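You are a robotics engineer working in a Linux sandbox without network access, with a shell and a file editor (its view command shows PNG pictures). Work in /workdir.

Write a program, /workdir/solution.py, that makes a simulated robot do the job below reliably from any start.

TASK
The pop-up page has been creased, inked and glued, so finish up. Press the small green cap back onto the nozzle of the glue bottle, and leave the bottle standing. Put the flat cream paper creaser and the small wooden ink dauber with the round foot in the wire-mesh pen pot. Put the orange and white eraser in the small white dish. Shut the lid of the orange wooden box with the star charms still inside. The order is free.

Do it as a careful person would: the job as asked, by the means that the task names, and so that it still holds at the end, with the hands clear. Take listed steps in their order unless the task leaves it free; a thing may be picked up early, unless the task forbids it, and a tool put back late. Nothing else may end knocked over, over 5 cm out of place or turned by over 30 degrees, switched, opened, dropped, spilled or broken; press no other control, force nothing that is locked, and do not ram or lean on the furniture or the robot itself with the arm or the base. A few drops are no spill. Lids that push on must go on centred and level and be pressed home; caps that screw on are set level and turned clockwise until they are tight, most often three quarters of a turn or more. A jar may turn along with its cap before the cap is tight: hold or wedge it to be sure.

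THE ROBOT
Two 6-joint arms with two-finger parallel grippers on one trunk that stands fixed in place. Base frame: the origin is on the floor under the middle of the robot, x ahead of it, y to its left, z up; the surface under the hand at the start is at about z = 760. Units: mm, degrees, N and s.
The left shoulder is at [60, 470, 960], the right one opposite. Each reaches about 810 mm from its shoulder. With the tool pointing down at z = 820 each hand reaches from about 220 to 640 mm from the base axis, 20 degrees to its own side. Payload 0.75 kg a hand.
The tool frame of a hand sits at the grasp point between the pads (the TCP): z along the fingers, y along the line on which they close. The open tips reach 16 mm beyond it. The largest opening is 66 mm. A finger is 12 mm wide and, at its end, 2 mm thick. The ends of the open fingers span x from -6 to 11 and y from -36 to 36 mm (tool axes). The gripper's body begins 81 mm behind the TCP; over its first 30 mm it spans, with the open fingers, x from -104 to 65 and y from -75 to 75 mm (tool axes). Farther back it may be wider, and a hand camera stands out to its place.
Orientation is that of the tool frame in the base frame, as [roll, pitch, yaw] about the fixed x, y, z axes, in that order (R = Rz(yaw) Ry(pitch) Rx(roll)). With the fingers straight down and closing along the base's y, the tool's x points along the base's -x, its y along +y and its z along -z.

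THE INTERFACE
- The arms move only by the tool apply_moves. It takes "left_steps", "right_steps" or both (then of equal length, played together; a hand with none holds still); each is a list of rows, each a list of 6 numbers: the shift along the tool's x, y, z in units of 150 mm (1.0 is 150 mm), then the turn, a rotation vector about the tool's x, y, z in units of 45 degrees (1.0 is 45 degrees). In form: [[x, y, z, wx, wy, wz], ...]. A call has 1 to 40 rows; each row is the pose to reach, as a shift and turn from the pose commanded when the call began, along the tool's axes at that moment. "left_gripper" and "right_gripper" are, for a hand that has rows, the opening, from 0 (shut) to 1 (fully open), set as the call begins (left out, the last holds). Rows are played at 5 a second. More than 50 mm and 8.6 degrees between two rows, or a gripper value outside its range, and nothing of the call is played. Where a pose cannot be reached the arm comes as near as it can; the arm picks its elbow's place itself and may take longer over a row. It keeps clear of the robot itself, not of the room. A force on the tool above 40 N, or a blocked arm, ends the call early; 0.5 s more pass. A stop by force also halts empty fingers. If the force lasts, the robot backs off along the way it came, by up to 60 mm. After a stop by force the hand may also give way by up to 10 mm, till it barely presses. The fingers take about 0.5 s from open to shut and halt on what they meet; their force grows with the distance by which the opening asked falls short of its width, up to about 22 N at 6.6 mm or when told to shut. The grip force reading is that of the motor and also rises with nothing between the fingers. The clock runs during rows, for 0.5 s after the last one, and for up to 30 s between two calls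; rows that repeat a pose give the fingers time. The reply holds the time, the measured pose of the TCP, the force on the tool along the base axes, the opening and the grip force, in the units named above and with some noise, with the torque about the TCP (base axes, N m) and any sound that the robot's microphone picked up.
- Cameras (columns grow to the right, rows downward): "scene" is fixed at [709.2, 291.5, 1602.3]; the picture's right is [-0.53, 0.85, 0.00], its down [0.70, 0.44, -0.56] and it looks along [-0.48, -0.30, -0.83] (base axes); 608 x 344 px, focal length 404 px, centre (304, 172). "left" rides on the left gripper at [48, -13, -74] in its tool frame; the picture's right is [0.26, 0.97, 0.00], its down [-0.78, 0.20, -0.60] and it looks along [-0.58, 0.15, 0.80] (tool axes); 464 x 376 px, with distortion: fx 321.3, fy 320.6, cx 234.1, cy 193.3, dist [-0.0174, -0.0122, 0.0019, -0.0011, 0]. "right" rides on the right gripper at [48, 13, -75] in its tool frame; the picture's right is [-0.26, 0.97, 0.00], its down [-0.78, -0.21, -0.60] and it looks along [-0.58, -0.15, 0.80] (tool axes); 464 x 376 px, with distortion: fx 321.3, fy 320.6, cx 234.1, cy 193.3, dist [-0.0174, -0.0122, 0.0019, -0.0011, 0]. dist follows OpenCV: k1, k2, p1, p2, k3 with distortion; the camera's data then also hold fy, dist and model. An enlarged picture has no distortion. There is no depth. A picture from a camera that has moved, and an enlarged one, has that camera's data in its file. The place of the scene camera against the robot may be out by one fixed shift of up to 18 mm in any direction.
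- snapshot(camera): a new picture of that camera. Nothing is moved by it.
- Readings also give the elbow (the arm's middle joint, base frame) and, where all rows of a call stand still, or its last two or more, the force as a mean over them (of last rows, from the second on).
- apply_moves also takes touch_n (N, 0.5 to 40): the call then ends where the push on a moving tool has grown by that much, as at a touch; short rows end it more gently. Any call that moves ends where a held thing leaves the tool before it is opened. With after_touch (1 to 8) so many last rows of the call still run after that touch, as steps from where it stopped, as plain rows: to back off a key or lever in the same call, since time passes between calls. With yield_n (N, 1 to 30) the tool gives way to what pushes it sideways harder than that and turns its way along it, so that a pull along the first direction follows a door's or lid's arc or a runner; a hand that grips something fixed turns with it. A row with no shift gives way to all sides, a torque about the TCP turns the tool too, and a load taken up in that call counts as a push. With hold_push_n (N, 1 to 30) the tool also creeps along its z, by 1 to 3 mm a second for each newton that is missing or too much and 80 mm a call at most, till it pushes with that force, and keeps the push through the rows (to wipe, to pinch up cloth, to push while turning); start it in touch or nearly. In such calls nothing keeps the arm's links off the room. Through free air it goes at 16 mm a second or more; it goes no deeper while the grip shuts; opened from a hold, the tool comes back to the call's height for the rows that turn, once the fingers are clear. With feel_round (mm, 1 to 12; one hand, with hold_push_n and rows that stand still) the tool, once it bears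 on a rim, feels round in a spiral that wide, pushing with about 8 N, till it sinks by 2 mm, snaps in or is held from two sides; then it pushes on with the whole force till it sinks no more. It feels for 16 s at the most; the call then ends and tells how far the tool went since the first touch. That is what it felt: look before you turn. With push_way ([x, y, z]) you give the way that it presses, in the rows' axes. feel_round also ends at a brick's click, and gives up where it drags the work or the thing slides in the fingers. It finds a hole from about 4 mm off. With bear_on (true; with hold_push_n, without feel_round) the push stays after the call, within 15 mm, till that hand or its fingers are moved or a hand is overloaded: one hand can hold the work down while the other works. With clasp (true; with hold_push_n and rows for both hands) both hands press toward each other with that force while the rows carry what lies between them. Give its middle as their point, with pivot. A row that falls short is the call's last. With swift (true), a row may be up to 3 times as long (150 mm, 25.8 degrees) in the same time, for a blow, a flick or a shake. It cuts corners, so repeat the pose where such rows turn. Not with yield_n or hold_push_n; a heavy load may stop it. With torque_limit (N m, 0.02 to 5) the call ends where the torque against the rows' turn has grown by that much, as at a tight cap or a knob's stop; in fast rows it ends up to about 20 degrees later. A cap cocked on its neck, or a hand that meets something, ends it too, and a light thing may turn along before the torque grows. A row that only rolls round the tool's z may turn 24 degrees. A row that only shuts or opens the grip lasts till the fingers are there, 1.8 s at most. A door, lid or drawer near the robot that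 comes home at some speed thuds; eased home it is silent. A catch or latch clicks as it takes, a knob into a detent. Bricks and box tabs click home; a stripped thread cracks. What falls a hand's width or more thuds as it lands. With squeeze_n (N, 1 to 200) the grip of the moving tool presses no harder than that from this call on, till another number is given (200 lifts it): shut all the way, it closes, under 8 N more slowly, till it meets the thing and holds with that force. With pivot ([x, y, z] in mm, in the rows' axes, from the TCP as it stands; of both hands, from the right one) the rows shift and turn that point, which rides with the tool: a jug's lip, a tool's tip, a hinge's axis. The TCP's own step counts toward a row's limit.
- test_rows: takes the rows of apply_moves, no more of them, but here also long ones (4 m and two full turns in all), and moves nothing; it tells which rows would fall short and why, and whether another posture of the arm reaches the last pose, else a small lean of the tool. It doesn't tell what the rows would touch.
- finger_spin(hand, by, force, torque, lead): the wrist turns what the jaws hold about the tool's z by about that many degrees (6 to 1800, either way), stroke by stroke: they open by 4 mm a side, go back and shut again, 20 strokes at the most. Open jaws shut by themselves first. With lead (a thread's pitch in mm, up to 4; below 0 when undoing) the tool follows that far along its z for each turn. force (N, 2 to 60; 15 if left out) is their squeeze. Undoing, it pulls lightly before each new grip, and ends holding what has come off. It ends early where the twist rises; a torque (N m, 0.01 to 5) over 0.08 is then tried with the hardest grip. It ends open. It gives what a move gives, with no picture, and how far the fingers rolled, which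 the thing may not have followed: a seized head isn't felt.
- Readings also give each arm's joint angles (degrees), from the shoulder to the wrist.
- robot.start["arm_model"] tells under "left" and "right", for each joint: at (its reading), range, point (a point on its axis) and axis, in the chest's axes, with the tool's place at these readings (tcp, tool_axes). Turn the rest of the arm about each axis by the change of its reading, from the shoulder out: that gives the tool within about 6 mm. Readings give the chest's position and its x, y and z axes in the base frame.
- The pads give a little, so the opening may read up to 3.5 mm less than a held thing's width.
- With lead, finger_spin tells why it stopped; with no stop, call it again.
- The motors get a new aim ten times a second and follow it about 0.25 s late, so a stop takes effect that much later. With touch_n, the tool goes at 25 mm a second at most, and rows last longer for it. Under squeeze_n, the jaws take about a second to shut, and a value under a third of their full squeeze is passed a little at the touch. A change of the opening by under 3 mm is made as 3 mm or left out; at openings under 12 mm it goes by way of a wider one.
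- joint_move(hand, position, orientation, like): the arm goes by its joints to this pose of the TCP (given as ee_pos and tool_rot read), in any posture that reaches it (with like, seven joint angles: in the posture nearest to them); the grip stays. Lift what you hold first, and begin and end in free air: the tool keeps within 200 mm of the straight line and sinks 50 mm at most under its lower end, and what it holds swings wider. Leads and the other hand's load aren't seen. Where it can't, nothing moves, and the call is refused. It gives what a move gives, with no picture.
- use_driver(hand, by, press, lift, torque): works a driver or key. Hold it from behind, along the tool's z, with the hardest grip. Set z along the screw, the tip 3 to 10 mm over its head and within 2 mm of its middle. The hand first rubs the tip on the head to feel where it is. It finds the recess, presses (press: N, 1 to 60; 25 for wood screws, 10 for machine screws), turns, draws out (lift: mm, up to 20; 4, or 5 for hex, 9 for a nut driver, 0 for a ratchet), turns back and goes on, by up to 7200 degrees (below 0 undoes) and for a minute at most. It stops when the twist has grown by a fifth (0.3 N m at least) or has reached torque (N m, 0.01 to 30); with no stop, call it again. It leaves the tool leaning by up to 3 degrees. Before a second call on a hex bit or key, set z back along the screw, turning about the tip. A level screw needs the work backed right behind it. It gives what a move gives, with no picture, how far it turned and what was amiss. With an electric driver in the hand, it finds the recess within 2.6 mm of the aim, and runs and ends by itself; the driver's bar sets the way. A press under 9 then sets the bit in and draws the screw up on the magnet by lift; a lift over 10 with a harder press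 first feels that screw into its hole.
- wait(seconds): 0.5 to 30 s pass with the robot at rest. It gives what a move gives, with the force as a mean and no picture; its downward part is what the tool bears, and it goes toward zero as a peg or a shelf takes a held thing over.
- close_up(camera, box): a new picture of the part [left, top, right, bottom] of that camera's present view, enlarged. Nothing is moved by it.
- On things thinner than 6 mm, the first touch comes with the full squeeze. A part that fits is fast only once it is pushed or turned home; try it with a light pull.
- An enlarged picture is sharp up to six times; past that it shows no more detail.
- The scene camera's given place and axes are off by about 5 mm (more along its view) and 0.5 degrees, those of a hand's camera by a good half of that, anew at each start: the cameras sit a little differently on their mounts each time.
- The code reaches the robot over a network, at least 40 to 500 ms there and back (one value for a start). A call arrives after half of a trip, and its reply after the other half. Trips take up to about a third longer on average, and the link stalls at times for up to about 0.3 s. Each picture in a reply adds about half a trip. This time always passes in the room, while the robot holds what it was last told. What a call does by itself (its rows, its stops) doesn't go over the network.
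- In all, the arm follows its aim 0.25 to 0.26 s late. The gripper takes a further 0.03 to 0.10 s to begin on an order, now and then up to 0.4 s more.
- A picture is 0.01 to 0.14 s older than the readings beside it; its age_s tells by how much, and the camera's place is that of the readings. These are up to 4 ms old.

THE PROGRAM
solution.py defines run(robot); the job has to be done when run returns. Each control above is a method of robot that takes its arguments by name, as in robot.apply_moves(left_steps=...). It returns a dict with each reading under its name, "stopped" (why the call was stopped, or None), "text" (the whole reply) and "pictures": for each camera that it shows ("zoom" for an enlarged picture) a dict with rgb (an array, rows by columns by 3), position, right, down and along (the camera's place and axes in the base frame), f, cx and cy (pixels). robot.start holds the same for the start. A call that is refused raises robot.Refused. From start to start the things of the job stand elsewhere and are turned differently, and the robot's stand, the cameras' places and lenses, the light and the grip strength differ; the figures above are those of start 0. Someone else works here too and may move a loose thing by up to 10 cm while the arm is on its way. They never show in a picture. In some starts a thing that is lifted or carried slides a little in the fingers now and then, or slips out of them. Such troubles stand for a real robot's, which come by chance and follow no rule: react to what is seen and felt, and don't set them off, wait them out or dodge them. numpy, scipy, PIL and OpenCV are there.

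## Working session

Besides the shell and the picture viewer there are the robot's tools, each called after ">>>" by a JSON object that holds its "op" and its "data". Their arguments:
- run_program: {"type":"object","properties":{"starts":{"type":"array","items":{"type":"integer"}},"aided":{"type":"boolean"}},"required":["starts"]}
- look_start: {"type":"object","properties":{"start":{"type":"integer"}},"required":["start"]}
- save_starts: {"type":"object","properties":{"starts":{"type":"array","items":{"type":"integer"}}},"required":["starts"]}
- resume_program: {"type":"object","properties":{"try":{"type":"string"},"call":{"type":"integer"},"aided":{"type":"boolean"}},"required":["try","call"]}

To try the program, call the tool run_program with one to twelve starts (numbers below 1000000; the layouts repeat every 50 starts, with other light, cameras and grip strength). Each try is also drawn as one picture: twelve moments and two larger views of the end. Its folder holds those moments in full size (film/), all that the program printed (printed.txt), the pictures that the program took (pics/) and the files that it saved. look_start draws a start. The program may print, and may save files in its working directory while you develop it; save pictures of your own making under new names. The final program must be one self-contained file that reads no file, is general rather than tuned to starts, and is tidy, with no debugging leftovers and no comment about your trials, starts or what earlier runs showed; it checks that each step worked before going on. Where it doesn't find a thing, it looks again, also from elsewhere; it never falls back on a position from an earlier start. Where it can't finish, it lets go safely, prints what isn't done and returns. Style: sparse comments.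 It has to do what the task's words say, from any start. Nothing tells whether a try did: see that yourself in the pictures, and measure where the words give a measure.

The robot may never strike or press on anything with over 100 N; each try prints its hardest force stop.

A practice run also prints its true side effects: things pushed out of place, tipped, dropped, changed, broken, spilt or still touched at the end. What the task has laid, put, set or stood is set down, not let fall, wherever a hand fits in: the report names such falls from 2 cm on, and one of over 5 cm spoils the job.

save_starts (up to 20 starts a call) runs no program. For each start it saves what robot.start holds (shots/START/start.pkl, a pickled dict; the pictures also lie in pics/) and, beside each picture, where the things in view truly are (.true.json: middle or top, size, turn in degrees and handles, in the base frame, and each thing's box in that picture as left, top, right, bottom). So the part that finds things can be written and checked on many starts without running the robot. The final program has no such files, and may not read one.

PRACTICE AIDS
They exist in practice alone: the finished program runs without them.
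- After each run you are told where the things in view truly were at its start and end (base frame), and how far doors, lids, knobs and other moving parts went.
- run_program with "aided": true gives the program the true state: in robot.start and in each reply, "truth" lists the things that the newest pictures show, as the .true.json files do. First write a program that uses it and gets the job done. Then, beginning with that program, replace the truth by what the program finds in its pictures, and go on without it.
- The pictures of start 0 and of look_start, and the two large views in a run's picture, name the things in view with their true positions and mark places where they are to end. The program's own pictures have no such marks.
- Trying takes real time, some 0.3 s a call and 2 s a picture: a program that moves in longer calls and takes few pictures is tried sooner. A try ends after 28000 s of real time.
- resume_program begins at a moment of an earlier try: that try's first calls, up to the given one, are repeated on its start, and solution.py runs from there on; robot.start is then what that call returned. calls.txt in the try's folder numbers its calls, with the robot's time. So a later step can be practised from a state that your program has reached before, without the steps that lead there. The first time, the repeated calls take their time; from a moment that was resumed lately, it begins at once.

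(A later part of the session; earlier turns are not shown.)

>>> {"op": "run_program", "data": {"starts": [0,3,6], "aided": true}}

```text
start 0: the program crashed; ended at 134 s after 80 calls; force stops 0; side effects: none; picture: runs/008_start0/film.png
truly, at the start (base frame, mm): eraser middle [265.0, -47.0, 766.0], turned 70.0 degrees; trinket dish middle [322.0, 101.0, 773.0], turned -77.0 degrees; glue bottle middle [470.0, -72.0, 845.0], turned -3.0 degrees; ink dauber middle [463.0, 288.0, 795.0], turned -168.0 degrees; pen pot middle [448.0, 100.0, 809.0], turned -99.0 degrees; trinket box lid middle [480.0, -180.0, 821.0], turned to 110.0 degrees (shut 0.0, open 110.0); bone folder middle [303.0, 305.0, 763.0], turned 150.0 degrees; star charm middle [422.0, -152.0, 765.0], turned -81.0 degrees; wooden trinket box middle [430.0, -180.0, 774.0], turned -90.0 degrees; star charm middle [439.0, -181.0, 765.0], turned -61.0 degrees; star charm middle [423.0, -210.0, 765.0], turned -41.0 degrees; glue cap middle [450.0, 20.0, 771.0], turned -90.0 degrees; kelp sticker middle [543.0, -104.0, 774.0], its own corners [[529.0, -75.0, 774.0], [529.0, -132.0, 774.0], [557.0, -132.0, 774.0], [557.0, -75.0, 774.0]], 100% lying open; sailing boat chipboard shape middle [548.0, 83.0, 775.0], turned -90.0 degrees; fair winds sticker middle [576.0, -104.0, 774.0], its own corners [[564.0, -75.0, 774.0], [564.0, -132.0, 774.0], [588.0, -132.0, 774.0], [588.0, -75.0, 774.0]], 100% lying open; seahorse chipboard shape middle [560.0, 149.0, 775.0], turned -90.0 degrees
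truly, at the end (base frame, mm): eraser middle [265.0, -47.0, 766.0], turned 70.0 degrees; trinket dish middle [322.0, 101.0, 773.0], turned -77.0 degrees; glue bottle middle [470.0, -72.0, 845.0], turned -3.0 degrees; ink dauber middle [463.0, 288.0, 795.0], turned -168.0 degrees; pen pot middle [448.0, 100.0, 809.0], turned -99.0 degrees; trinket box lid middle [480.0, -180.0, 821.0], turned to 110.0 degrees (shut 0.0, open 110.0); bone folder middle [303.0, 305.0, 763.0], turned 150.0 degrees; star charm middle [423.0, -210.0, 765.0], turned -41.0 degrees; wooden trinket box middle [430.0, -180.0, 774.0], turned -90.0 degrees; star charm middle [439.0, -181.0, 765.0], turned -61.0 degrees; stapler arm middle [677.0, -485.0, 792.0], turned to -0.0 degrees (shut 0.0, open 7.0); stapler middle [680.0, -485.0, 774.0], turned -90.0 degrees; kelp sticker middle [543.0, -104.0, 774.0], its own corners [[529.0, -75.0, 774.0], [529.0, -132.0, 774.0], [557.0, -132.0, 774.0], [557.0, -75.0, 774.0]], 100% lying open; fair winds sticker middle [576.0, -104.0, 774.0], its own corners [[564.0, -75.0, 774.0], [564.0, -132.0, 774.0], [588.0, -132.0, 774.0], [588.0, -75.0, 774.0]], 100% lying open; herring sticker middle [620.0, -105.0, 774.0], its own corners [[596.0, -77.0, 774.0], [596.0, -132.0, 774.0], [644.0, -132.0, 774.0], [644.0, -77.0, 774.0]], 100% lying open; embossing folder middle [685.0, -662.0, 801.0], turned to -0.0 degrees (shut 0.0, open 125.0)
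truly, parts that move: trinket box lid turns from 0 (shut) to 110 (open) degrees: 110 at the start, 110 to 110 on the way, 110 at the end; journal cover turns from 0 (shut) to 190 (open) degrees: -0 at the start, -0 to -0 on the way, -0 at the end; first journal insert turns from 0 (shut) to 180 (open) degrees: -0 at the start, -0 to -0 on the way, -0 at the end; second journal insert turns from 0 (shut) to 175 (open) degrees: -0 at the start, -0 to -0 on the way, -0 at the end; third journal insert turns from 0 (shut) to 160 (open) degrees: -0 at the start, -0 to -0 on the way, -0 at the end; stapler arm turns from 0 (shut) to 7 (open) degrees: -0 at the start, -0 to -0 on the way, -0 at the end; embossing folder turns from 0 (shut) to 125 (open) degrees: -0 at the start, -0 to -0 on the way, -0 at the end; embosser bed slides from 0 (shut) to 184 (open) mm: 0 at the start, 0 to 0 on the way, 0 at the end
[2.1 0.8 1.7 1.2] [ 332.2 -418.6  775.8] [-3.2 -0.6  3. ]
[2.9 2.8 2.7 2.9] [ 459.9 -437.2  783.3] [ 7.9  1.  -3.6]
[5.  5.1 3.8 4.1] [ 401.6 -554.8  775.1] [ 1.4  0.6 -0.2]
Traceback (most recent call last):
  File "solution.py", line 322, in run
    a.follow([a.solve(shift(z=60)@T)]); a.grip(66); a.move(T); errs=[]
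                                                    ~~~~~~^^^
  File "solution.py", line 223, in move
    raise Trouble('out of reach')
<run_path>.Trouble: out of reach

start 3: the program crashed; ended at 118 s after 80 calls; force stops 0; side effects: none; picture: runs/008_start3/film.png
truly, at the start (base frame, mm): eraser middle [325.0, -208.0, 766.0], turned -87.0 degrees; trinket dish middle [296.0, -10.0, 773.0], turned -8.0 degrees; glue bottle middle [421.0, -92.0, 845.0], turned 106.0 degrees; ink dauber middle [460.0, 303.0, 795.0], turned -68.0 degrees; pen pot middle [432.0, 69.0, 809.0], turned 109.0 degrees; trinket box lid middle [480.0, -230.0, 821.0], turned to 110.0 degrees (shut 0.0, open 110.0); bone folder middle [324.0, 316.0, 763.0], turned -134.0 degrees; glue cap middle [450.0, -30.0, 771.0], turned -90.0 degrees; sailing boat chipboard shape middle [548.0, 33.0, 775.0], turned -90.0 degrees; seahorse chipboard shape middle [560.0, 99.0, 775.0], turned -90.0 degrees; lighthouse chipboard shape middle [562.0, 70.0, 775.0], turned -90.0 degrees; kelp chipboard shape middle [550.0, -11.0, 775.0], turned -90.0 degrees; star charm middle [422.0, -202.0, 765.0], turned -81.0 degrees; wooden trinket box middle [430.0, -230.0, 774.0], turned -90.0 degrees; starfish sticker middle [571.0, -92.0, 774.0], its own corners [[551.0, -66.0, 774.0], [551.0, -118.0, 774.0], [601.0, -118.0, 774.0], [601.0, -66.0, 774.0]], 100% lying open; star charm middle [423.0, -260.0, 765.0], turned -41.0 degrees
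truly, at the end (base frame, mm): eraser middle [325.0, -208.0, 766.0], turned -87.0 degrees; trinket dish middle [296.0, -10.0, 773.0], turned -8.0 degrees; glue bottle middle [421.0, -92.0, 845.0], turned 106.0 degrees; ink dauber middle [460.0, 303.0, 795.0], turned -68.0 degrees; pen pot middle [432.0, 69.0, 809.0], turned 109.0 degrees; trinket box lid middle [480.0, -230.0, 821.0], turned to 110.0 degrees (shut 0.0, open 110.0); bone folder middle [324.0, 316.0, 763.0], turned -134.0 degrees; star charm middle [423.0, -260.0, 765.0], turned -41.0 degrees; wooden trinket box middle [430.0, -230.0, 774.0], turned -90.0 degrees; star charm middle [439.0, -231.0, 765.0], turned -61.0 degrees; star charm middle [422.0, -202.0, 765.0], turned -81.0 degrees; stapler arm middle [677.0, -535.0, 792.0], turned to -0.0 degrees (shut 0.0, open 7.0); kelp sticker middle [543.0, -154.0, 774.0], its own corners [[529.0, -125.0, 774.0], [529.0, -182.0, 774.0], [557.0, -182.0, 774.0], [557.0, -125.0, 774.0]], 100% lying open; stapler middle [680.0, -535.0, 774.0], turned -90.0 degrees; fair winds sticker middle [576.0, -154.0, 774.0], its own corners [[564.0, -125.0, 774.0], [564.0, -182.0, 774.0], [588.0, -182.0, 774.0], [588.0, -125.0, 774.0]], 100% lying open; herring sticker middle [620.0, -155.0, 774.0], its own corners [[596.0, -127.0, 774.0], [596.0, -183.0, 774.0], [644.0, -183.0, 774.0], [644.0, -127.0, 774.0]], 100% lying open
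truly, parts that move: trinket box lid turns from 0 (shut) to 110 (open) degrees: 110 at the start, 110 to 110 on the way, 110 at the end; journal cover turns from 0 (shut) to 190 (open) degrees: -0 at the start, -0 to -0 on the way, -0 at the end; first journal insert turns from 0 (shut) to 180 (open) degrees: -0 at the start, -0 to -0 on the way, -0 at the end; second journal insert turns from 0 (shut) to 175 (open) degrees: -0 at the start, -0 to -0 on the way, -0 at the end; third journal insert turns from 0 (shut) to 160 (open) degrees: -0 at the start, -0 to -0 on the way, -0 at the end; stapler arm turns from 0 (shut) to 7 (open) degrees: -0 at the start, -0 to -0 on the way, -0 at the end; embossing folder turns from 0 (shut) to 125 (open) degrees: -0 at the start, -0 to -0 on the way, -0 at the end; embosser bed slides from 0 (shut) to 184 (open) mm: 0 at the start, 0 to 0 on the way, 0 at the end
[3.7 2.  1.1 1.5] [ 330.6 -416.7  776.3] [-4.3  0.  -1.6]
[1.1 1.6 1.2 1.6] [ 461.8 -438.4  776.2] [ 3.6 -0.6  2.7]
[4.9 4.8 4.5 4.6] [ 405.5 -553.9  783.3] [ 7.6 -1.9 -4.9]
Traceback (most recent call last):
  File "solution.py", line 322, in run
    a.follow([a.solve(shift(z=60)@T)]); a.grip(66); a.move(T); errs=[]
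                                                    ~~~~~~^^^
  File "solution.py", line 223, in move
    raise Trouble('out of reach')
<run_path>.Trouble: out of reach

start 6: the program crashed; ended at 120 s after 80 calls; force stops 0; side effects: none; picture: runs/008_start6/film.png
truly, at the start (base frame, mm): eraser middle [330.0, -155.0, 766.0], turned -148.0 degrees; trinket dish middle [359.0, 30.0, 773.0], turned 179.0 degrees; glue bottle middle [492.0, -126.0, 845.0], turned -161.0 degrees; ink dauber middle [374.0, 175.0, 795.0], turned 86.0 degrees; pen pot middle [488.0, 48.0, 809.0], turned -98.0 degrees; trinket box lid middle [530.0, -230.0, 821.0], turned to 110.0 degrees (shut 0.0, open 110.0); bone folder middle [295.0, 224.0, 763.0], turned 83.0 degrees; star charm middle [472.0, -202.0, 765.0], turned -81.0 degrees; wooden trinket box middle [480.0, -230.0, 774.0], turned -90.0 degrees; star charm middle [489.0, -231.0, 765.0], turned -61.0 degrees; star charm middle [473.0, -260.0, 765.0], turned -41.0 degrees; glue cap middle [500.0, -30.0, 771.0], turned -90.0 degrees; kelp sticker middle [593.0, -154.0, 774.0], its own corners [[579.0, -125.0, 774.0], [579.0, -182.0, 774.0], [607.0, -182.0, 774.0], [607.0, -125.0, 774.0]], 100% lying open; fair winds sticker middle [626.0, -154.0, 774.0], its own corners [[614.0, -125.0, 774.0], [614.0, -182.0, 774.0], [638.0, -182.0, 774.0], [638.0, -125.0, 774.0]], 100% lying open; starfish sticker middle [621.0, -92.0, 774.0], its own corners [[601.0, -66.0, 774.0], [601.0, -118.0, 774.0], [651.0, -118.0, 774.0], [651.0, -66.0, 774.0]], 100% lying open; kelp chipboard shape middle [600.0, -11.0, 775.0], turned -90.0 degrees
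truly, at the end (base frame, mm): eraser middle [330.0, -155.0, 766.0], turned -148.0 degrees; trinket dish middle [359.0, 30.0, 773.0], turned 179.0 degrees; glue bottle middle [492.0, -126.0, 845.0], turned -161.0 degrees; ink dauber middle [374.0, 175.0, 795.0], turned 86.0 degrees; pen pot middle [488.0, 48.0, 809.0], turned -98.0 degrees; trinket box lid middle [530.0, -230.0, 821.0], turned to 110.0 degrees (shut 0.0, open 110.0); bone folder middle [295.0, 224.0, 763.0], turned 83.0 degrees; wooden trinket box middle [480.0, -230.0, 774.0], turned -90.0 degrees; kelp sticker middle [593.0, -154.0, 774.0], its own corners [[579.0, -125.0, 774.0], [579.0, -182.0, 774.0], [607.0, -182.0, 774.0], [607.0, -125.0, 774.0]], 100% lying open; stapler arm middle [727.0, -535.0, 792.0], turned to -0.0 degrees (shut 0.0, open 7.0); fair winds sticker middle [626.0, -154.0, 774.0], its own corners [[614.0, -125.0, 774.0], [614.0, -182.0, 774.0], [638.0, -182.0, 774.0], [638.0, -125.0, 774.0]], 100% lying open; stapler middle [730.0, -535.0, 774.0], turned -90.0 degrees; herring sticker middle [670.0, -155.0, 774.0], its own corners [[646.0, -127.0, 774.0], [646.0, -183.0, 774.0], [694.0, -183.0, 774.0], [694.0, -127.0, 774.0]], 100% lying open; starfish sticker middle [621.0, -92.0, 774.0], its own corners [[601.0, -66.0, 774.0], [601.0, -118.0, 774.0], [651.0, -118.0, 774.0], [651.0, -66.0, 774.0]], 100% lying open; glue cap middle [500.0, -30.0, 771.0], turned -90.0 degrees; anchor sticker middle [725.0, -156.0, 774.0], its own corners [[701.0, -139.0, 774.0], [701.0, -172.0, 774.0], [749.0, -172.0, 774.0], [749.0, -139.0, 774.0]], 100% lying open
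truly, parts that move: trinket box lid turns from 0 (shut) to 110 (open) degrees: 110 at the start, 110 to 110 on the way, 110 at the end; journal cover turns from 0 (shut) to 190 (open) degrees: -0 at the start, -0 to -0 on the way, -0 at the end; first journal insert turns from 0 (shut) to 180 (open) degrees: -0 at the start, -0 to -0 on the way, -0 at the end; second journal insert turns from 0 (shut) to 175 (open) degrees: -0 at the start, -0 to -0 on the way, -0 at the end; third journal insert turns from 0 (shut) to 160 (open) degrees: -0 at the start, -0 to -0 on the way, -0 at the end; stapler arm turns from 0 (shut) to 7 (open) degrees: -0 at the start, -0 to -0 on the way, -0 at the end; embossing folder turns from 0 (shut) to 125 (open) degrees: -0 at the start, -0 to -0 on the way, -0 at the end; embosser bed slides from 0 (shut) to 184 (open) mm: 0 at the start, 0 to 0 on the way, 0 at the end
[1.5 1.8 1.7 1.8] [ 329.2 -417.9  776. ] [-3.3 -1.5  2.2]
[2.8 2.2 1.3 1.6] [ 462.9 -437.8  775.7] [1.1 0.6 0.7]
[5.2 4.6 4.4 4.5] [ 408.6 -554.   783.8] [ 1.5 -0.5 -4.8]
Traceback (most recent call last):
  File "solution.py", line 322, in run
    a.follow([a.solve(shift(z=60)@T)]); a.grip(66); a.move(T); errs=[]
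                                                    ~~~~~~^^^
  File "solution.py", line 223, in move
    raise Trouble('out of reach')
<run_path>.Trouble: out of reach
```

```bash
cd /workdir && ls -la . src dev && wc -l src/*.py dev/*.py
```

```text
.:
total 52
drwxr-xr-x  8 agent agent  4096 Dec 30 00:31 .
drwxr-xr-x 22 root  root   4096 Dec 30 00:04 ..
drwxr-xr-x  2 agent agent  4096 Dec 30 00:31 dev
drwxr-xr-x  2 agent agent  4096 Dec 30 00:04 pics
drwxr-xr-x 13 agent agent  4096 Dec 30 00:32 runs
drwxr-xr-x 32 agent agent  4096 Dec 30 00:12 shots
-rw-r--r--  1 agent agent 14021 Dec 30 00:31 solution.py
drwxr-xr-x  2 agent agent  4096 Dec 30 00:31 src
drwxr-xr-x  3 agent agent  4096 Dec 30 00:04 start0

dev:
total 900
drwxr-xr-x 2 agent agent   4096 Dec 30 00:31 .
drwxr-xr-x 8 agent agent   4096 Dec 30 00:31 ..
-rwxr-xr-x 1 agent agent    118 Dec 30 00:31 build.sh
-rw-r--r-- 1 agent agent   1191 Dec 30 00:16 exp1.py
-rw-r--r-- 1 agent agent   1555 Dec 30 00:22 exp2.py
-rw-r--r-- 1 agent agent   1778 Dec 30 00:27 exp3.py
-rw-r--r-- 1 agent agent   2408 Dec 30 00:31 exp4.py
-rw-r--r-- 1 agent agent   1233 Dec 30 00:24 grip0.py
-rw-r--r-- 1 agent agent   2592 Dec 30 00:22 kin0.py
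-rw-r--r-- 1 agent agent   1802 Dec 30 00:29 lag0.py
-rw-r--r-- 1 agent agent   1801 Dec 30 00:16 lib0.py
-rw-r--r-- 1 agent agent 849314 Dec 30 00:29 m.png
-rw-r--r-- 1 agent agent    622 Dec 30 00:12 mont.py
-rw-r--r-- 1 agent agent   1513 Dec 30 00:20 ortho.py
-rw-r--r-- 1 agent agent   5194 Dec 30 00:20 reg0.py
-rw-r--r-- 1 agent agent    791 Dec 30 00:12 summ.py
-rw-r--r-- 1 agent agent   3168 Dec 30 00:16 truepose.py

src:
total 24
drwxr-xr-x 2 agent agent 4096 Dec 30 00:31 .
drwxr-xr-x 8 agent agent 4096 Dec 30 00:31 ..
-rw-r--r-- 1 agent agent 2268 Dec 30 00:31 10_geometry.py
-rw-r--r-- 1 agent agent 7513 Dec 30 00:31 20_arm.py
-rw-r--r-- 1 agent agent 1832 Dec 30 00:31 30_camera.py
   84 src/10_geometry.py
  158 src/20_arm.py
   50 src/30_camera.py
   18 dev/exp1.py
   26 dev/exp2.py
   24 dev/exp3.py
   39 dev/exp4.py
   21 dev/grip0.py
   40 dev/kin0.py
   32 dev/lag0.py
   33 dev/lib0.py
   12 dev/mont.py
   25 dev/ortho.py
   88 dev/reg0.py
   19 dev/summ.py
   60 dev/truepose.py
  729 total
```

```bash
cd /workdir && cat src/10_geometry.py src/20_arm.py src/30_camera.py dev/build.sh
```

```text
"""Tidies the craft table: caps the glue, puts the tools and the eraser away, shuts the box.

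Lengths are in mm, angles in degrees, poses are 4 x 4 matrices (or stacks of them) in the base frame.
"""
import itertools

import cv2
import numpy as np
from scipy.optimize import least_squares
from scipy.spatial.transform import Rotation

TABLE = 760.0
UP = np.array([0.0, 0.0, 1.0])


class Trouble(Exception):
    """A step did not go as planned and has to be begun anew."""


# ---------------------------------------------------------------- geometry

def shift(x=0.0, y=0.0, z=0.0):
    offset = np.stack(np.broadcast_arrays(x, y, z), -1)
    pose = np.tile(np.eye(4), offset.shape[:-1] + (1, 1))
    pose[..., :3, 3] = offset
    return pose


def turn(axis, angle):
    angle = np.radians(angle)
    i, j = {'x': (1, 2), 'y': (2, 0), 'z': (0, 1)}[axis]
    pose = np.tile(np.eye(4), np.shape(angle) + (1, 1))
    pose[..., i, i] = pose[..., j, j] = np.cos(angle)
    pose[..., j, i] = np.sin(angle)
    pose[..., i, j] = -np.sin(angle)
    return pose


def make_pose(rotation, position):
    pose = np.eye(4)
    pose[:3, :3], pose[:3, 3] = rotation.as_matrix(), position
    return pose


def nudge(vector):
    """The pose of a shift and a rotation vector."""
    return make_pose(Rotation.from_rotvec(vector[3:], degrees=True), vector[:3])


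def as_vector(pose):
    return np.r_[pose[:3, 3], Rotation.from_matrix(pose[:3, :3]).as_rotvec(degrees=True)]


def inverse(pose):
    return np.linalg.inv(pose)


def place(pose):
    return pose[..., :3, 3]


def carry(pose, points):
    """Points (n, 3) as seen from outside the pose or each pose of a stack."""
    return points @ np.swapaxes(pose[..., :3, :3], -1, -2) + pose[..., None, :3, 3]


def norm(vectors):
    return np.linalg.norm(vectors, axis=-1)


def unit(vectors):
    return vectors / np.maximum(norm(vectors), 1e-9)[..., None]


def grid(*axes):
    """All combinations of the values, as one flat array for each axis."""
    return [a.ravel().astype(float) for a in np.meshgrid(*axes, indexing='ij')]


def aim(heading, tilt=0.0):
    """The tool pointing down, then tilted toward the heading, which its camera also faces."""
    return turn('z', heading) @ turn('y', 180.0 - np.asarray(tilt))


# ---------------------------------------------------------------- arms

OPENING = 66.0
FRICTION_LAG = np.array([0.15, 0.75, 0.42, 0.17, 0.3, 0.22])


class Arm:
    """One arm. Joint angles are the true ones; the motors read them less self.offsets."""

    def __init__(self, robot, side):
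        self.robot, self.side = robot, side
        self.sign = 1 if side == 'left' else -1
        model = robot.start['arm_model'][side]
        points = np.array(model['point']) + robot.start['chest position']
        tool = make_pose(Rotation.from_matrix(np.transpose(model['tool_axes'])),
                         np.add(model['tcp'], robot.start['chest position']))
        self.shoulder = points[1]
        self.lengths = norm(np.diff([points[1], points[3], points[5], place(tool)], axis=0))
        self.motors = self.solve(tool)
        self.limits = self._limits(model)
        self.command = self.motors.copy()
        self.offsets = np.zeros(6)
        self.given_mount = inverse(tool) @ camera_pose(robot.start['pictures'][side])
        self.mount = self.given_mount
        self.opening = OPENING
        self.reply = robot.start

    def _limits(self, model):
        joints = [0, 1, 3, 4, 5, 6]
        axes = [frame[:3, k] for frame, k in zip(self.frames(self.motors), (2, 1, 1, 0, 1, 0))]
        sense = np.sign(np.sum(axes * np.array(model['axis'])[joints], axis=1))
        ends = np.array(model['range'])[joints] - np.array(model['at'])[joints, None]
        limits = np.sort(self.motors[:, None] + sense[:, None] * ends) + [6, -6]
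        # Keep off the stretched elbow and the straight wrist.
        limits[2, 0], limits[4, 0] = 14, 12
        return limits

    def frames(self, q):
        q = np.moveaxis(q, -1, 0)
        waist = shift(*self.shoulder) @ turn('z', q[0])
        upper = waist @ turn('y', q[1])
        elbow = upper @ shift(self.lengths[0]) @ turn('y', q[2])
        forearm = elbow @ turn('x', q[3])
        wrist = forearm @ shift(self.lengths[1]) @ turn('y', q[4])
        return waist, upper, elbow, forearm, wrist, wrist @ turn('x', q[5])

    def forward(self, q):
        return self.frames(q)[5] @ shift(self.lengths[2]) @ turn('y', 90)

    def solve(self, pose):
        a, b, c = self.lengths
        d = place(pose) - c * pose[..., :3, 2] - self.shoulder
        waist = np.arctan2(d[..., 1], d[..., 0])
        elbow = np.arccos(np.clip((norm(d) ** 2 - a * a - b * b) / (2 * a * b), -1, 1))
        upper = -np.arctan2(d[..., 2], norm(d[..., :2])) - np.arctan2(b * np.sin(elbow), a + b * np.cos(elbow))
        m = turn('y', -np.degrees(upper + elbow)) @ turn('z', -np.degrees(waist)) @ pose @ turn('y', -90)
        return np.degrees(np.stack([waist, upper, elbow, np.arctan2(m[..., 1, 0], -m[..., 2, 0]),
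                                    np.arccos(np.clip(m[..., 0, 0], -1, 1)),
                                    np.arctan2(m[..., 0, 1], m[..., 0, 2])], -1))

    def leeway(self, q):
        """Degrees left to the nearest joint limit."""
        motors = q - self.offsets
        return np.minimum(motors - self.limits[:, 0], self.limits[:, 1] - motors).min(-1)

    @property
    def joints(self):
        return self.motors + self.offsets

    @property
    def pose(self):
        return self.forward(self.joints)

    @property
    def width(self):
        return self.reading('width')

    def reading(self, name):
        return np.array(self.reply[f'{self.side}_{name}'], float)

    def read(self, reply):
        self.reply = reply
        rotation = Rotation.from_euler('xyz', self.reading('tool_rot'), degrees=True)
        self.motors = self.solve(make_pose(rotation, self.reading('ee_pos')))

    def play(self, commands, **options):
        """Plays rows of motor angles. Returns why they were cut short, if they were."""
        for first in range(0, len(commands), 40):
            part = np.array(commands[first:first + 40])
            steps = inverse(self.forward(self.command)) @ self.forward(part)
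            rows = [(as_vector(step) / np.repeat([150, 45], 3)).tolist() for step in steps]
            reply = self.robot.apply_moves(**{f'{self.side}_steps': rows}, **options)
            self.read(reply)
            stopped = reply['stopped'] or ('out of reach' if 'approached as far as' in reply['text'] else None)
            if stopped is None:
                self.command = part[-1]
            elif 'lies on the row' in stopped:
                line = subdivide(np.vstack([self.command, part]), 10)
                self.command = line[np.argmin(norm(place(self.forward(line)) - place(self.forward(self.motors))))]
                return stopped
            else:
                self.command = self.motors.copy()
                return stopped
        return None

    def follow(self, path, step=30.0, **options):
        """Moves through joint angles, leading each joint by the lag that its friction causes."""
        corners = np.vstack([self.joints, path])
        fine = subdivide(corners, 40)
        poses = self.forward(fine)
        spans = np.maximum(norm(np.diff(place(poses), axis=0)) / step,
                           norm(np.diff(poses[:, :3, :3], axis=0).reshape(-1, 9)) / 0.15)
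        progress = np.r_[0, np.cumsum(spans)]
        count = int(progress[-1]) + 1
        # The last rows of a long move are shorter, so that the arm does not overshoot.
        marks = np.arange(1, count + 1) if count < 3 else np.r_[1:count, count - 0.4, count - 0.1, count]
        rows = np.stack([np.interp(marks * progress[-1] / count, progress, joint) for joint in fine.T], -1)
        lag, commands = np.clip(self.command - self.motors, -FRICTION_LAG, FRICTION_LAG), []
        for before, row in zip([self.joints, *rows], rows):
            lag = np.clip(lag + 25 * (row - before), -FRICTION_LAG, FRICTION_LAG)
            commands.append(row - self.offsets + lag)
        stopped = self.play(commands, **options)
        if stopped is None:
            # Whatever a joint that moved far still lacks is an error in the tracked command.
            moved = np.abs(corners[-1] - corners[-2]) > 2
            self.command = self.command + 0.4 * moved * np.clip(self.joints - rows[-1], -1, 1)
        return stopped

    def line(self, target, start=None):
        """Joint angles along the straight way to the target."""
        start = self.pose if start is None else start
        way = as_vector(inverse(start) @ target)
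        count = int(max(norm(way[:3]) / 10, norm(way[3:]) / 5)) + 1
        return self.solve(np.array([start @ nudge(way * k / count) for k in range(1, count + 1)]))

    def move(self, target, **options):
        path = self.line(target)
        if self.leeway(path).min() < -4:
            raise Trouble('out of reach')
        return self.follow(path, **options)

    def settle(self, target, tolerance=0.8, tries=6):
        """Corrects the pose until the readings put the tool within the tolerance."""
        for _ in range(tries):
            if norm(place(self.pose) - place(target)) < tolerance:
                break
            self.follow([self.solve(target)])

    def grip(self, opening, rows=3, **options):
        self.opening = float(np.clip(opening, 0, OPENING))
        self.play([self.command] * rows, **{f'{self.side}_gripper': self.opening / OPENING}, **options)


def subdivide(corners, parts):
    marks = np.linspace(0, len(corners) - 1, (len(corners) - 1) * parts + 1)
    return np.stack([np.interp(marks, np.arange(len(corners)), column) for column in corners.T], -1)


# ---------------------------------------------------------------- pictures

def camera_pose(picture):
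    axes = np.transpose([picture['right'], picture['down'], picture['along']])
    return make_pose(Rotation.from_matrix(axes), picture['position'])


def blur(image, sigma):
    return cv2.GaussianBlur(image, (0, 0), sigma)


def masked_blur(image, mask, sigma):
    return blur(image * mask, sigma) / (blur(mask, sigma) + 1e-6)


class View:
    """A picture without distortion, and the pose of its camera."""

    def __init__(self, picture):
        self.rgb = np.asarray(picture['rgb'])
        self.f, self.centre = picture['f'], np.array([picture['cx'], picture['cy']])
        self.size = np.array(self.rgb.shape[1::-1])
        self.pose = self.given_pose = camera_pose(picture)

    def project(self, points):
        local = (points - place(self.pose)) @ self.pose[:3, :3]
        depth = np.maximum(local[..., 2:], 1e-3)
        return self.centre + self.f * local[..., :2] / depth

    def contains(self, pixels, margin=0):
        return np.all((pixels >= margin) & (pixels <= self.size - 1 - margin), -1)

    def rays(self, pixels):
        """Directions in the camera's own axes."""
        return unit(np.c_[pixels - self.centre, np.full(len(pixels), self.f)])


class Camera:
    def __init__(self, robot, name):
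        self.robot, self.name = robot, name
        self.whole = View(robot.start['pictures'][name])

    def shoot(self, pixel=None, zoom=1.0):
        half = self.whole.size / 2 / zoom
        middle = half if pixel is None else np.clip(pixel, half, self.whole.size - half)
        box = np.clip(np.r_[middle - half, middle + half], 0, np.tile(self.whole.size, 2))
        reply = self.robot.close_up(camera=self.name, box=box.round(1).tolist())
        return View(reply['pictures']['zoom'])


#!/bin/sh
cd /workdir; cat src/*.py "$@" > solution.py; python3 -c "import ast;ast.parse(open('solution.py').read())"
```

```bash
cd /workdir && cat dev/exp4.py dev/reg0.py dev/truepose.py dev/summ.py dev/mont.py
```

```text
import pickle
def run(robot):
    np.set_printoptions(suppress=True, precision=1, linewidth=160)
    arms = [Arm(robot, s) for s in ('left', 'right')]
    log = dict(start=robot.start, scene=[], hand=[], tips=[], touch=[], err=[])
    for a in arms: a.follow([a.solve(shift(240, a.sign*470, 1080) @ aim(0, 0))])
    cam = Camera(robot, 'scene')
    x, y = grid(np.arange(250, 570, 20), np.arange(-370, 470, 20))
    px = cam.whole.project(np.c_[x, y, 0*x+TABLE]); px = px[cam.whole.contains(px)]
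    half = cam.whole.size/2/3
    while len(px) > 8:
        cand = np.c_[tuple(grid(np.linspace(half[0], cam.whole.size[0]-half[0], 25), np.linspace(half[1], cam.whole.size[1]-half[1], 25)))]
        inside = np.all(np.abs(px[None]-cand[:,None]) < half-2, -1)
        k = inside.sum(1).argmax()
        log['scene'].append(cam.shoot(cand[k], 3).__dict__); px = px[~inside[k]]
    for a in arms:
        c = Camera(robot, a.side); s = a.sign
        for i,(x, y, z, h, t) in enumerate([(300,380,1010,0,-10),(260,230,1020,0,-5),(270,70,1020,-10,0),(400,200,1000,-80,0),(430,300,1000,-140,-10),(330,130,1000,30,-20),(360,330,990,-40,15)]):
            T = shift(x, s*y, z) @ aim(s*h, t); q = a.solve(T)
            if a.leeway(q) < 0: print('limit', a.side, i, q); continue
            st = a.follow([q]); e0 = place(a.pose)-place(T)
            log['err'].append((e0, a.joints-q, st))
            log['hand'].append((a.side, c.shoot().__dict__))
            if i == 0:
                a.grip(46); log['tips'].append((a.side, a.width, c.shoot([234,150], 2).__dict__)); a.grip(66)
        a.follow([a.solve(shift(240, a.sign*470, 1080) @ aim(0, 0))])
    a = arms[1]; c = Camera(robot, 'right')
    for x, y, h, t in [(330,-420,0,0),(460,-440,40,0),(400,-560,-20,0),(400,-420,0,30)]:
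        T = shift(x, y, 830) @ aim(h, t)
        a.follow([a.solve(shift(z=60)@T)]); a.grip(66); a.move(T); errs=[]
        for k in range(4):
            errs.append(norm(place(a.pose)-place(T))); a.settle(T, 0.3, 1)
        log['hand'].append(('low', c.shoot().__dict__))
        a.grip(0); a.move(shift(z=-38)@T, step=10)
        st = a.move(shift(z=-68)@T, step=3, touch_n=3)
        log['touch'].append((a.motors, st)); print(np.array(errs), a.reading('ee_pos'), a.reading('wrist_force'))
        a.move(shift(z=60)@T)
    log['truth'] = robot.snapshot(camera='scene').get('truth')
    pickle.dump(log, open('log.pkl', 'wb'))
import sys,pickle,numpy as np,cv2,time
sys.path.insert(0,'dev')
from truepose import *
np.set_printoptions(suppress=True, precision=1, linewidth=170)
X0,Y0,W,H=200,-620,1240,420
GRID=np.stack([*np.meshgrid(X0+np.arange(H),Y0+np.arange(W),indexing='ij'),np.full((H,W),760)],-1).astype(float)
def chroma(im):
    l=np.log(cv2.GaussianBlur(im.astype(np.float32),(0,0),1.2)+4); return np.dstack([l[...,0]-l[...,1],l[...,1]-l[...,2],l.mean(2)])
def ortho(c,R,p):
    u=project(c,R,p,GRID).astype(np.float32); h,w=c['rgb'].shape[:2]; q=(GRID-p)@R
    ok=(u[...,0]>=0)&(u[...,0]<=w-1)&(u[...,1]>=0)&(u[...,1]<=h-1)&(np.hypot(q[...,0],q[...,1])<1.2*q[...,2])
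    res=np.linalg.norm(q,axis=-1)/c['f']
    im=c['rgb'].astype(np.float32); s=0.5/np.median(res[ok]) if ok.any() else 0
    if s>0.5: im=cv2.GaussianBlur(im,(0,0),s)
    return cv2.remap(im,u[...,0],u[...,1],cv2.INTER_LINEAR),ok,res
def wood(im,ok):
    ch=chroma(im); m=ok&(ch[...,0]>0.05)&(ch[...,0]<0.42)&(ch[...,1]>0.05)&(ch[...,1]<0.5)&(ch[...,2]>4.3)
    if m.sum()<100: return m
    md=np.median(ch[m],0); m&=(np.abs(ch[...,0]-md[0])<0.08)&(np.abs(ch[...,1]-md[1])<0.1)&(np.abs(ch[...,2]-md[2])<0.3)
    return cv2.erode(m.astype(np.uint8),np.ones((5,5),np.uint8))>0
def grain(im,m):
    g=np.log(im.mean(2)+10); mf=m.astype(np.float32)
    f=lambda a,s: cv2.GaussianBlur(a*mf,(0,0),s)/(cv2.GaussianBlur(mf,(0,0),s)+1e-6)
    d=f(g,0.9); d=d-f(d,4)
    d=d-0.7*cv2.blur(d*mf,(25,1))/(cv2.blur(mf,(25,1))+1e-6)
    d=d/np.sqrt(f(d*d,8)+0.002**2)
    return np.clip(d,-2.5,2.5)*mf
def match(G,M,g,m,rad,ph=32,pw=48):
    out=[]
    for i in range(0,H-ph,ph//2):
        for j in range(0,W-pw,pw//2):
            if m[i:i+ph,j:j+pw].mean()<0.7: continue
            a,b=max(i-rad,0),max(j-rad,0); S=G[a:i+ph+rad,b:j+pw+rad]; T=g[i:i+ph,j:j+pw]
            s=cv2.matchTemplate(S,T,cv2.TM_CCORR)/(T*T).sum()
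            k,l=np.unravel_index(s.argmax(),s.shape)
            if not(0<k<s.shape[0]-1 and 0<l<s.shape[1]-1) or s[k,l]<0.25: continue
            dk=0.5*(s[k+1,l]-s[k-1,l])/(2*s[k,l]-s[k+1,l]-s[k-1,l]); dl=0.5*(s[k,l+1]-s[k,l-1])/(2*s[k,l]-s[k,l+1]-s[k,l-1])
            out.append([X0+i+ph/2-.5,Y0+j+pw/2-.5,a+k+dk-i,b+l+dl-j,s[k,l]])
    return np.array(out).reshape(-1,5)
def register(G,M,c,R,p):
    R0,p0=R,p; x=np.zeros(6)
    for rad in (60,10,4,3):
        im,ok,res=ortho(c,R,p); m=wood(im,ok&(res<2)); g=grain(im,m); A=match(G,M,g,m,rad)
        if len(A)<6: return None
        src=A[:,:2]; dst=src+A[:,2:4]
        _,inl=cv2.findHomography(src,dst,cv2.RANSAC,2.0) if rad>10 else (0,np.ones(len(A)))
        inl=inl.ravel()>0
        if inl.sum()<6: return None
        d=(np.c_[src,np.full(len(src),760)]-p)[inl]@R; dst=dst[inl]
        def res_(x):
            Rn=Rot.from_rotvec(x[3:],degrees=True).as_matrix()@R0; pn=p0+x[:3]; v=d@Rn.T
            e=(pn+v*((760-pn[2])/v[:,2:]))[:,:2]-dst
            return np.r_[(e/[0.2,0.3]).ravel(),x[:3]/20,x[3:]/6]
        r=least_squares(res_,x,loss='cauchy',f_scale=1.5); x=r.x
        R=Rot.from_rotvec(x[3:],degrees=True).as_matrix()@R0; p=p0+x[:3]
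    e=r.fun[:-6].reshape(-1,2)*[0.2,0.3]
    return R,p,(np.hypot(*e.T)<0.8).sum(),len(e),np.sqrt(np.diag(np.linalg.inv(r.jac.T@r.jac)))
def scene_fix(L):
    cs=[(L['start']['pictures']['scene'],json.load(open('shots/%s/pics/000_scene.true.json'%sys.argv[1].split('start')[1]))['things'])]
    R0=camR(cs[0][0]); p0=cs[0][0]['position']
    def res(x):
        R=Rot.from_rotvec(x[3:],degrees=True).as_matrix()@R0; p=p0+x[:3]; o=[]
        for c,T in cs:
            h,w=c['rgb'].shape[:2]
            for t in T:
                P=hull(t)
                if P is None or 'box' not in t or t['name']=='star charm': continue
                u=project(c,R,p,P); B=np.array(t['box'],float)
                o.append((np.r_[u.min(0),u.max(0)]-B)*np.array([B[0]>1,B[1]>1,B[2]<w-1,B[3]<h-1]))
        return np.r_[np.concatenate(o),x[:3]/15,x[3:]/0.5]
    r=least_squares(res,np.zeros(6),loss='cauchy',f_scale=1); x=r.x; print('scene',x,np.median(np.abs(r.fun[r.fun!=0])),np.sqrt(np.diag(np.linalg.inv(r.jac.T@r.jac))))
    return Rot.from_rotvec(x[3:],degrees=True).as_matrix()@R0,p0+x[:3]
if __name__=='__main__':
    L=pickle.load(open(sys.argv[1]+'/log.pkl','rb'))
    Rs,ps=scene_fix(L)
    IM=np.zeros((H,W,3),np.float32); G=np.zeros((H,W),np.float32); M=np.zeros((H,W),bool)
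    for r in L['scene'][1:]:
        c=list(r['pictures'].values())[0]; im,ok,_=ortho(c,Rs,ps); m=wood(im,ok); g=grain(im,m); G[m]=g[m]; M|=m
    cv2.imwrite('dev/m.png',np.clip(128+G*50,0,255).astype(np.uint8))
    out=[]
    for side,cmd,r,s in L['hand']:
        c=s['pictures'][side]; R0=camR(c); t=time.time(); o=register(G,M,c,R0,c['position'])
        if o is None: print(side,cmd,'fail'); continue
        R,p=o[:2]; dR=R@R0.T; tcp=np.array(r[side+'_ee_pos']); d=dR@(tcp-c['position'])+p-tcp
        w=Rot.from_matrix(dR).as_rotvec(degrees=True); Rt=Rot.from_euler('xyz',r[side+'_tool_rot'],degrees=True).as_matrix()
        print(side[0],tcp.round(),cmd[3:],'d',d,'w',w,'wtool',Rt.T@w,o[2:4],'sd',o[4][[0,3,4]])
        out.append((side,r,c,R,p,o[2],o[4]))
    pickle.dump((L['start']['arm_model'],out),open(sys.argv[1]+'/reg.pkl','wb'))
import numpy as np, json, pickle
from scipy.optimize import least_squares
from scipy.spatial.transform import Rotation as Rot
def camR(c): 
    R=np.array([c['right'],c['down'],c['along']],float).T
    u,_,v=np.linalg.svd(R); return u@v
def project(c,R,p,P):
    q=(np.asarray(P,float)-p)@R
    x,y=q[...,0]/q[...,2],q[...,1]/q[...,2]
    if 'dist' in c:
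        k1,k2,p1,p2,k3=c['dist']; r2=x*x+y*y; g=1+k1*r2+k2*r2*r2+k3*r2**3
        x,y=x*g+2*p1*x*y+p2*(r2+2*x*x),y*g+p1*(r2+2*y*y)+2*p2*x*y
    return np.stack([c['cx']+c['f']*x,c['cy']+c.get('fy',c['f'])*y],-1)
def corners(t):
    if 'corners' in t: return np.array(t['corners'],float)
    if 'size' not in t or t.get('tilt',0)!=0: return None
    a=np.radians(t['yaw']); Rz=np.array([[np.cos(a),-np.sin(a),0],[np.sin(a),np.cos(a),0],[0,0,1]])
    s=np.array(t['size'])/2
    return np.array([np.array(t['centre'])+Rz@(s*[i,j,k]) for i in(-1,1) for j in(-1,1) for k in(-1,1)])

PROF={'trinket dish':[(33,0),(50,25),(50,23)],'pen pot':[(40,0),(40,98)],'glue cap':[(7,0),(4,21)],
 'glue bottle':[(18,0),(19,3),(19,118),(13,128),(13,144),(1.5,170)],'ink dauber':[(16,0),(16,14),(11,64),(7,70)]}
def hull(t):
    n=t['name']
    if n in PROF and t.get('tilt',0)==0:
        a=np.linspace(0,2*np.pi,48,endpoint=False); c=t['centre']
        return np.array([[c[0]+r*np.cos(b),c[1]+r*np.sin(b),t['foot_top_z'][0]+z] for r,z in PROF[n] for b in a])
    if n in('kelp sticker','fair winds sticker','eraser','wooden trinket box'): return corners(t)
    if n=='star charm':
        a=np.linspace(0,2*np.pi,24,endpoint=False); c=t['centre']
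        return np.array([[c[0]+10.7*np.cos(b),c[1]+10.7*np.sin(b),c[2]+z] for z in(-1,2) for b in a])
    return None
def solve(c,things,show=False):
    R0=camR(c); p0=np.array(c['position']); h,w=c['rgb'].shape[:2]
    L=[(t,hull(t)) for t in things if 'box' in t and hull(t) is not None]
    def res(x):
        R=Rot.from_rotvec(x[3:],degrees=True).as_matrix()@R0; p=p0+x[:3]; o=[]
        for t,P in L:
            u=project(c,R,p,P); b=np.r_[u.min(0),u.max(0)]; B=np.array(t['box'],float)
            ok=np.array([B[0]>1,B[1]>1,B[2]<w-1,B[3]<h-1])
            o.append((b-B)*ok*(0.4 if t['name']=='star charm' else 1))
        return np.r_[np.concatenate(o),x[:3]/30,x[3:]/10]
    if len(L)<2: return None
    r=least_squares(res,np.zeros(6),loss='soft_l1',f_scale=0.7)
    if show:
        for (t,_),e in zip(L,r.fun[:-6].reshape(-1,4)): print('   ',t['name'],e.round(1))
    cov=np.linalg.inv(r.jac.T@r.jac)
    return r.x,np.sqrt(np.mean(r.fun[:-6]**2)),len(L),np.sqrt(np.diag(cov))*0.5
if __name__=='__main__':
  np.set_printoptions(suppress=True,linewidth=150)
  for cam in ['scene','right']:
   for s in range(14):
    st=pickle.load(open(f'shots/{s}/start.pkl','rb'))
    c=st['pictures'][cam]
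    o=solve(c,json.load(open(f'shots/{s}/pics/000_{cam}.true.json'))['things'],show=s==4)
    if o is None: continue
    x=o[0]; ex=''
    if cam!='scene':
        tcp=np.array(st[cam+'_ee_pos']); d=Rot.from_rotvec(x[3:],degrees=True).apply(tcp-c['position'])+c['position']+x[:3]-tcp; ex=d.round(1)
    print(s,cam,x.round(1),'tcp',ex,'rms',round(o[1],2),o[2],o[3].round(1))
import json,pickle,glob,sys,os
import numpy as np
names=['eraser','trinket dish','glue bottle','glue cap','ink dauber','pen pot','bone folder','wooden trinket box','trinket box lid']
def truth(s):
    T={}
    for c in ['scene','left','right']:
        for t in json.load(open(f'shots/{s}/pics/000_{c}.true.json'))['things']:
            if t['name']=='star charm': continue
            T.setdefault(t['name'],dict(t,seen=[]))
            if 'box' in t: T[t['name']]['seen'].append(c[0])
    return T
if __name__=='__main__':
  S=sorted(int(os.path.basename(d)) for d in glob.glob('shots/*'))
  for n in names:
    print('==',n)
    for s in S:
        t=truth(s).get(n)
        if not t: print(s,None); continue
        print(s,{k:v for k,v in t.items() if k not in('name','box','moves')})
import sys,cv2,numpy as np
def mont(files,out,cols=3,scale=1.0):
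    ims=[cv2.imread(f) if isinstance(f,str) else f for f in files]
    h=max(i.shape[0] for i in ims);w=max(i.shape[1] for i in ims)
    rows=(len(ims)+cols-1)//cols
    M=np.zeros((rows*h,cols*w,3),np.uint8)
    for k,i in enumerate(ims):
        M[(k//cols)*h:(k//cols)*h+i.shape[0],(k%cols)*w:(k%cols)*w+i.shape[1]]=i
    if scale!=1: M=cv2.resize(M,None,fx=scale,fy=scale,interpolation=cv2.INTER_AREA if scale<1 else cv2.INTER_CUBIC)
    cv2.imwrite(out,M)
if __name__=='__main__':
    mont(sys.argv[4:],sys.argv[1],int(sys.argv[2]),float(sys.argv[3]))
```

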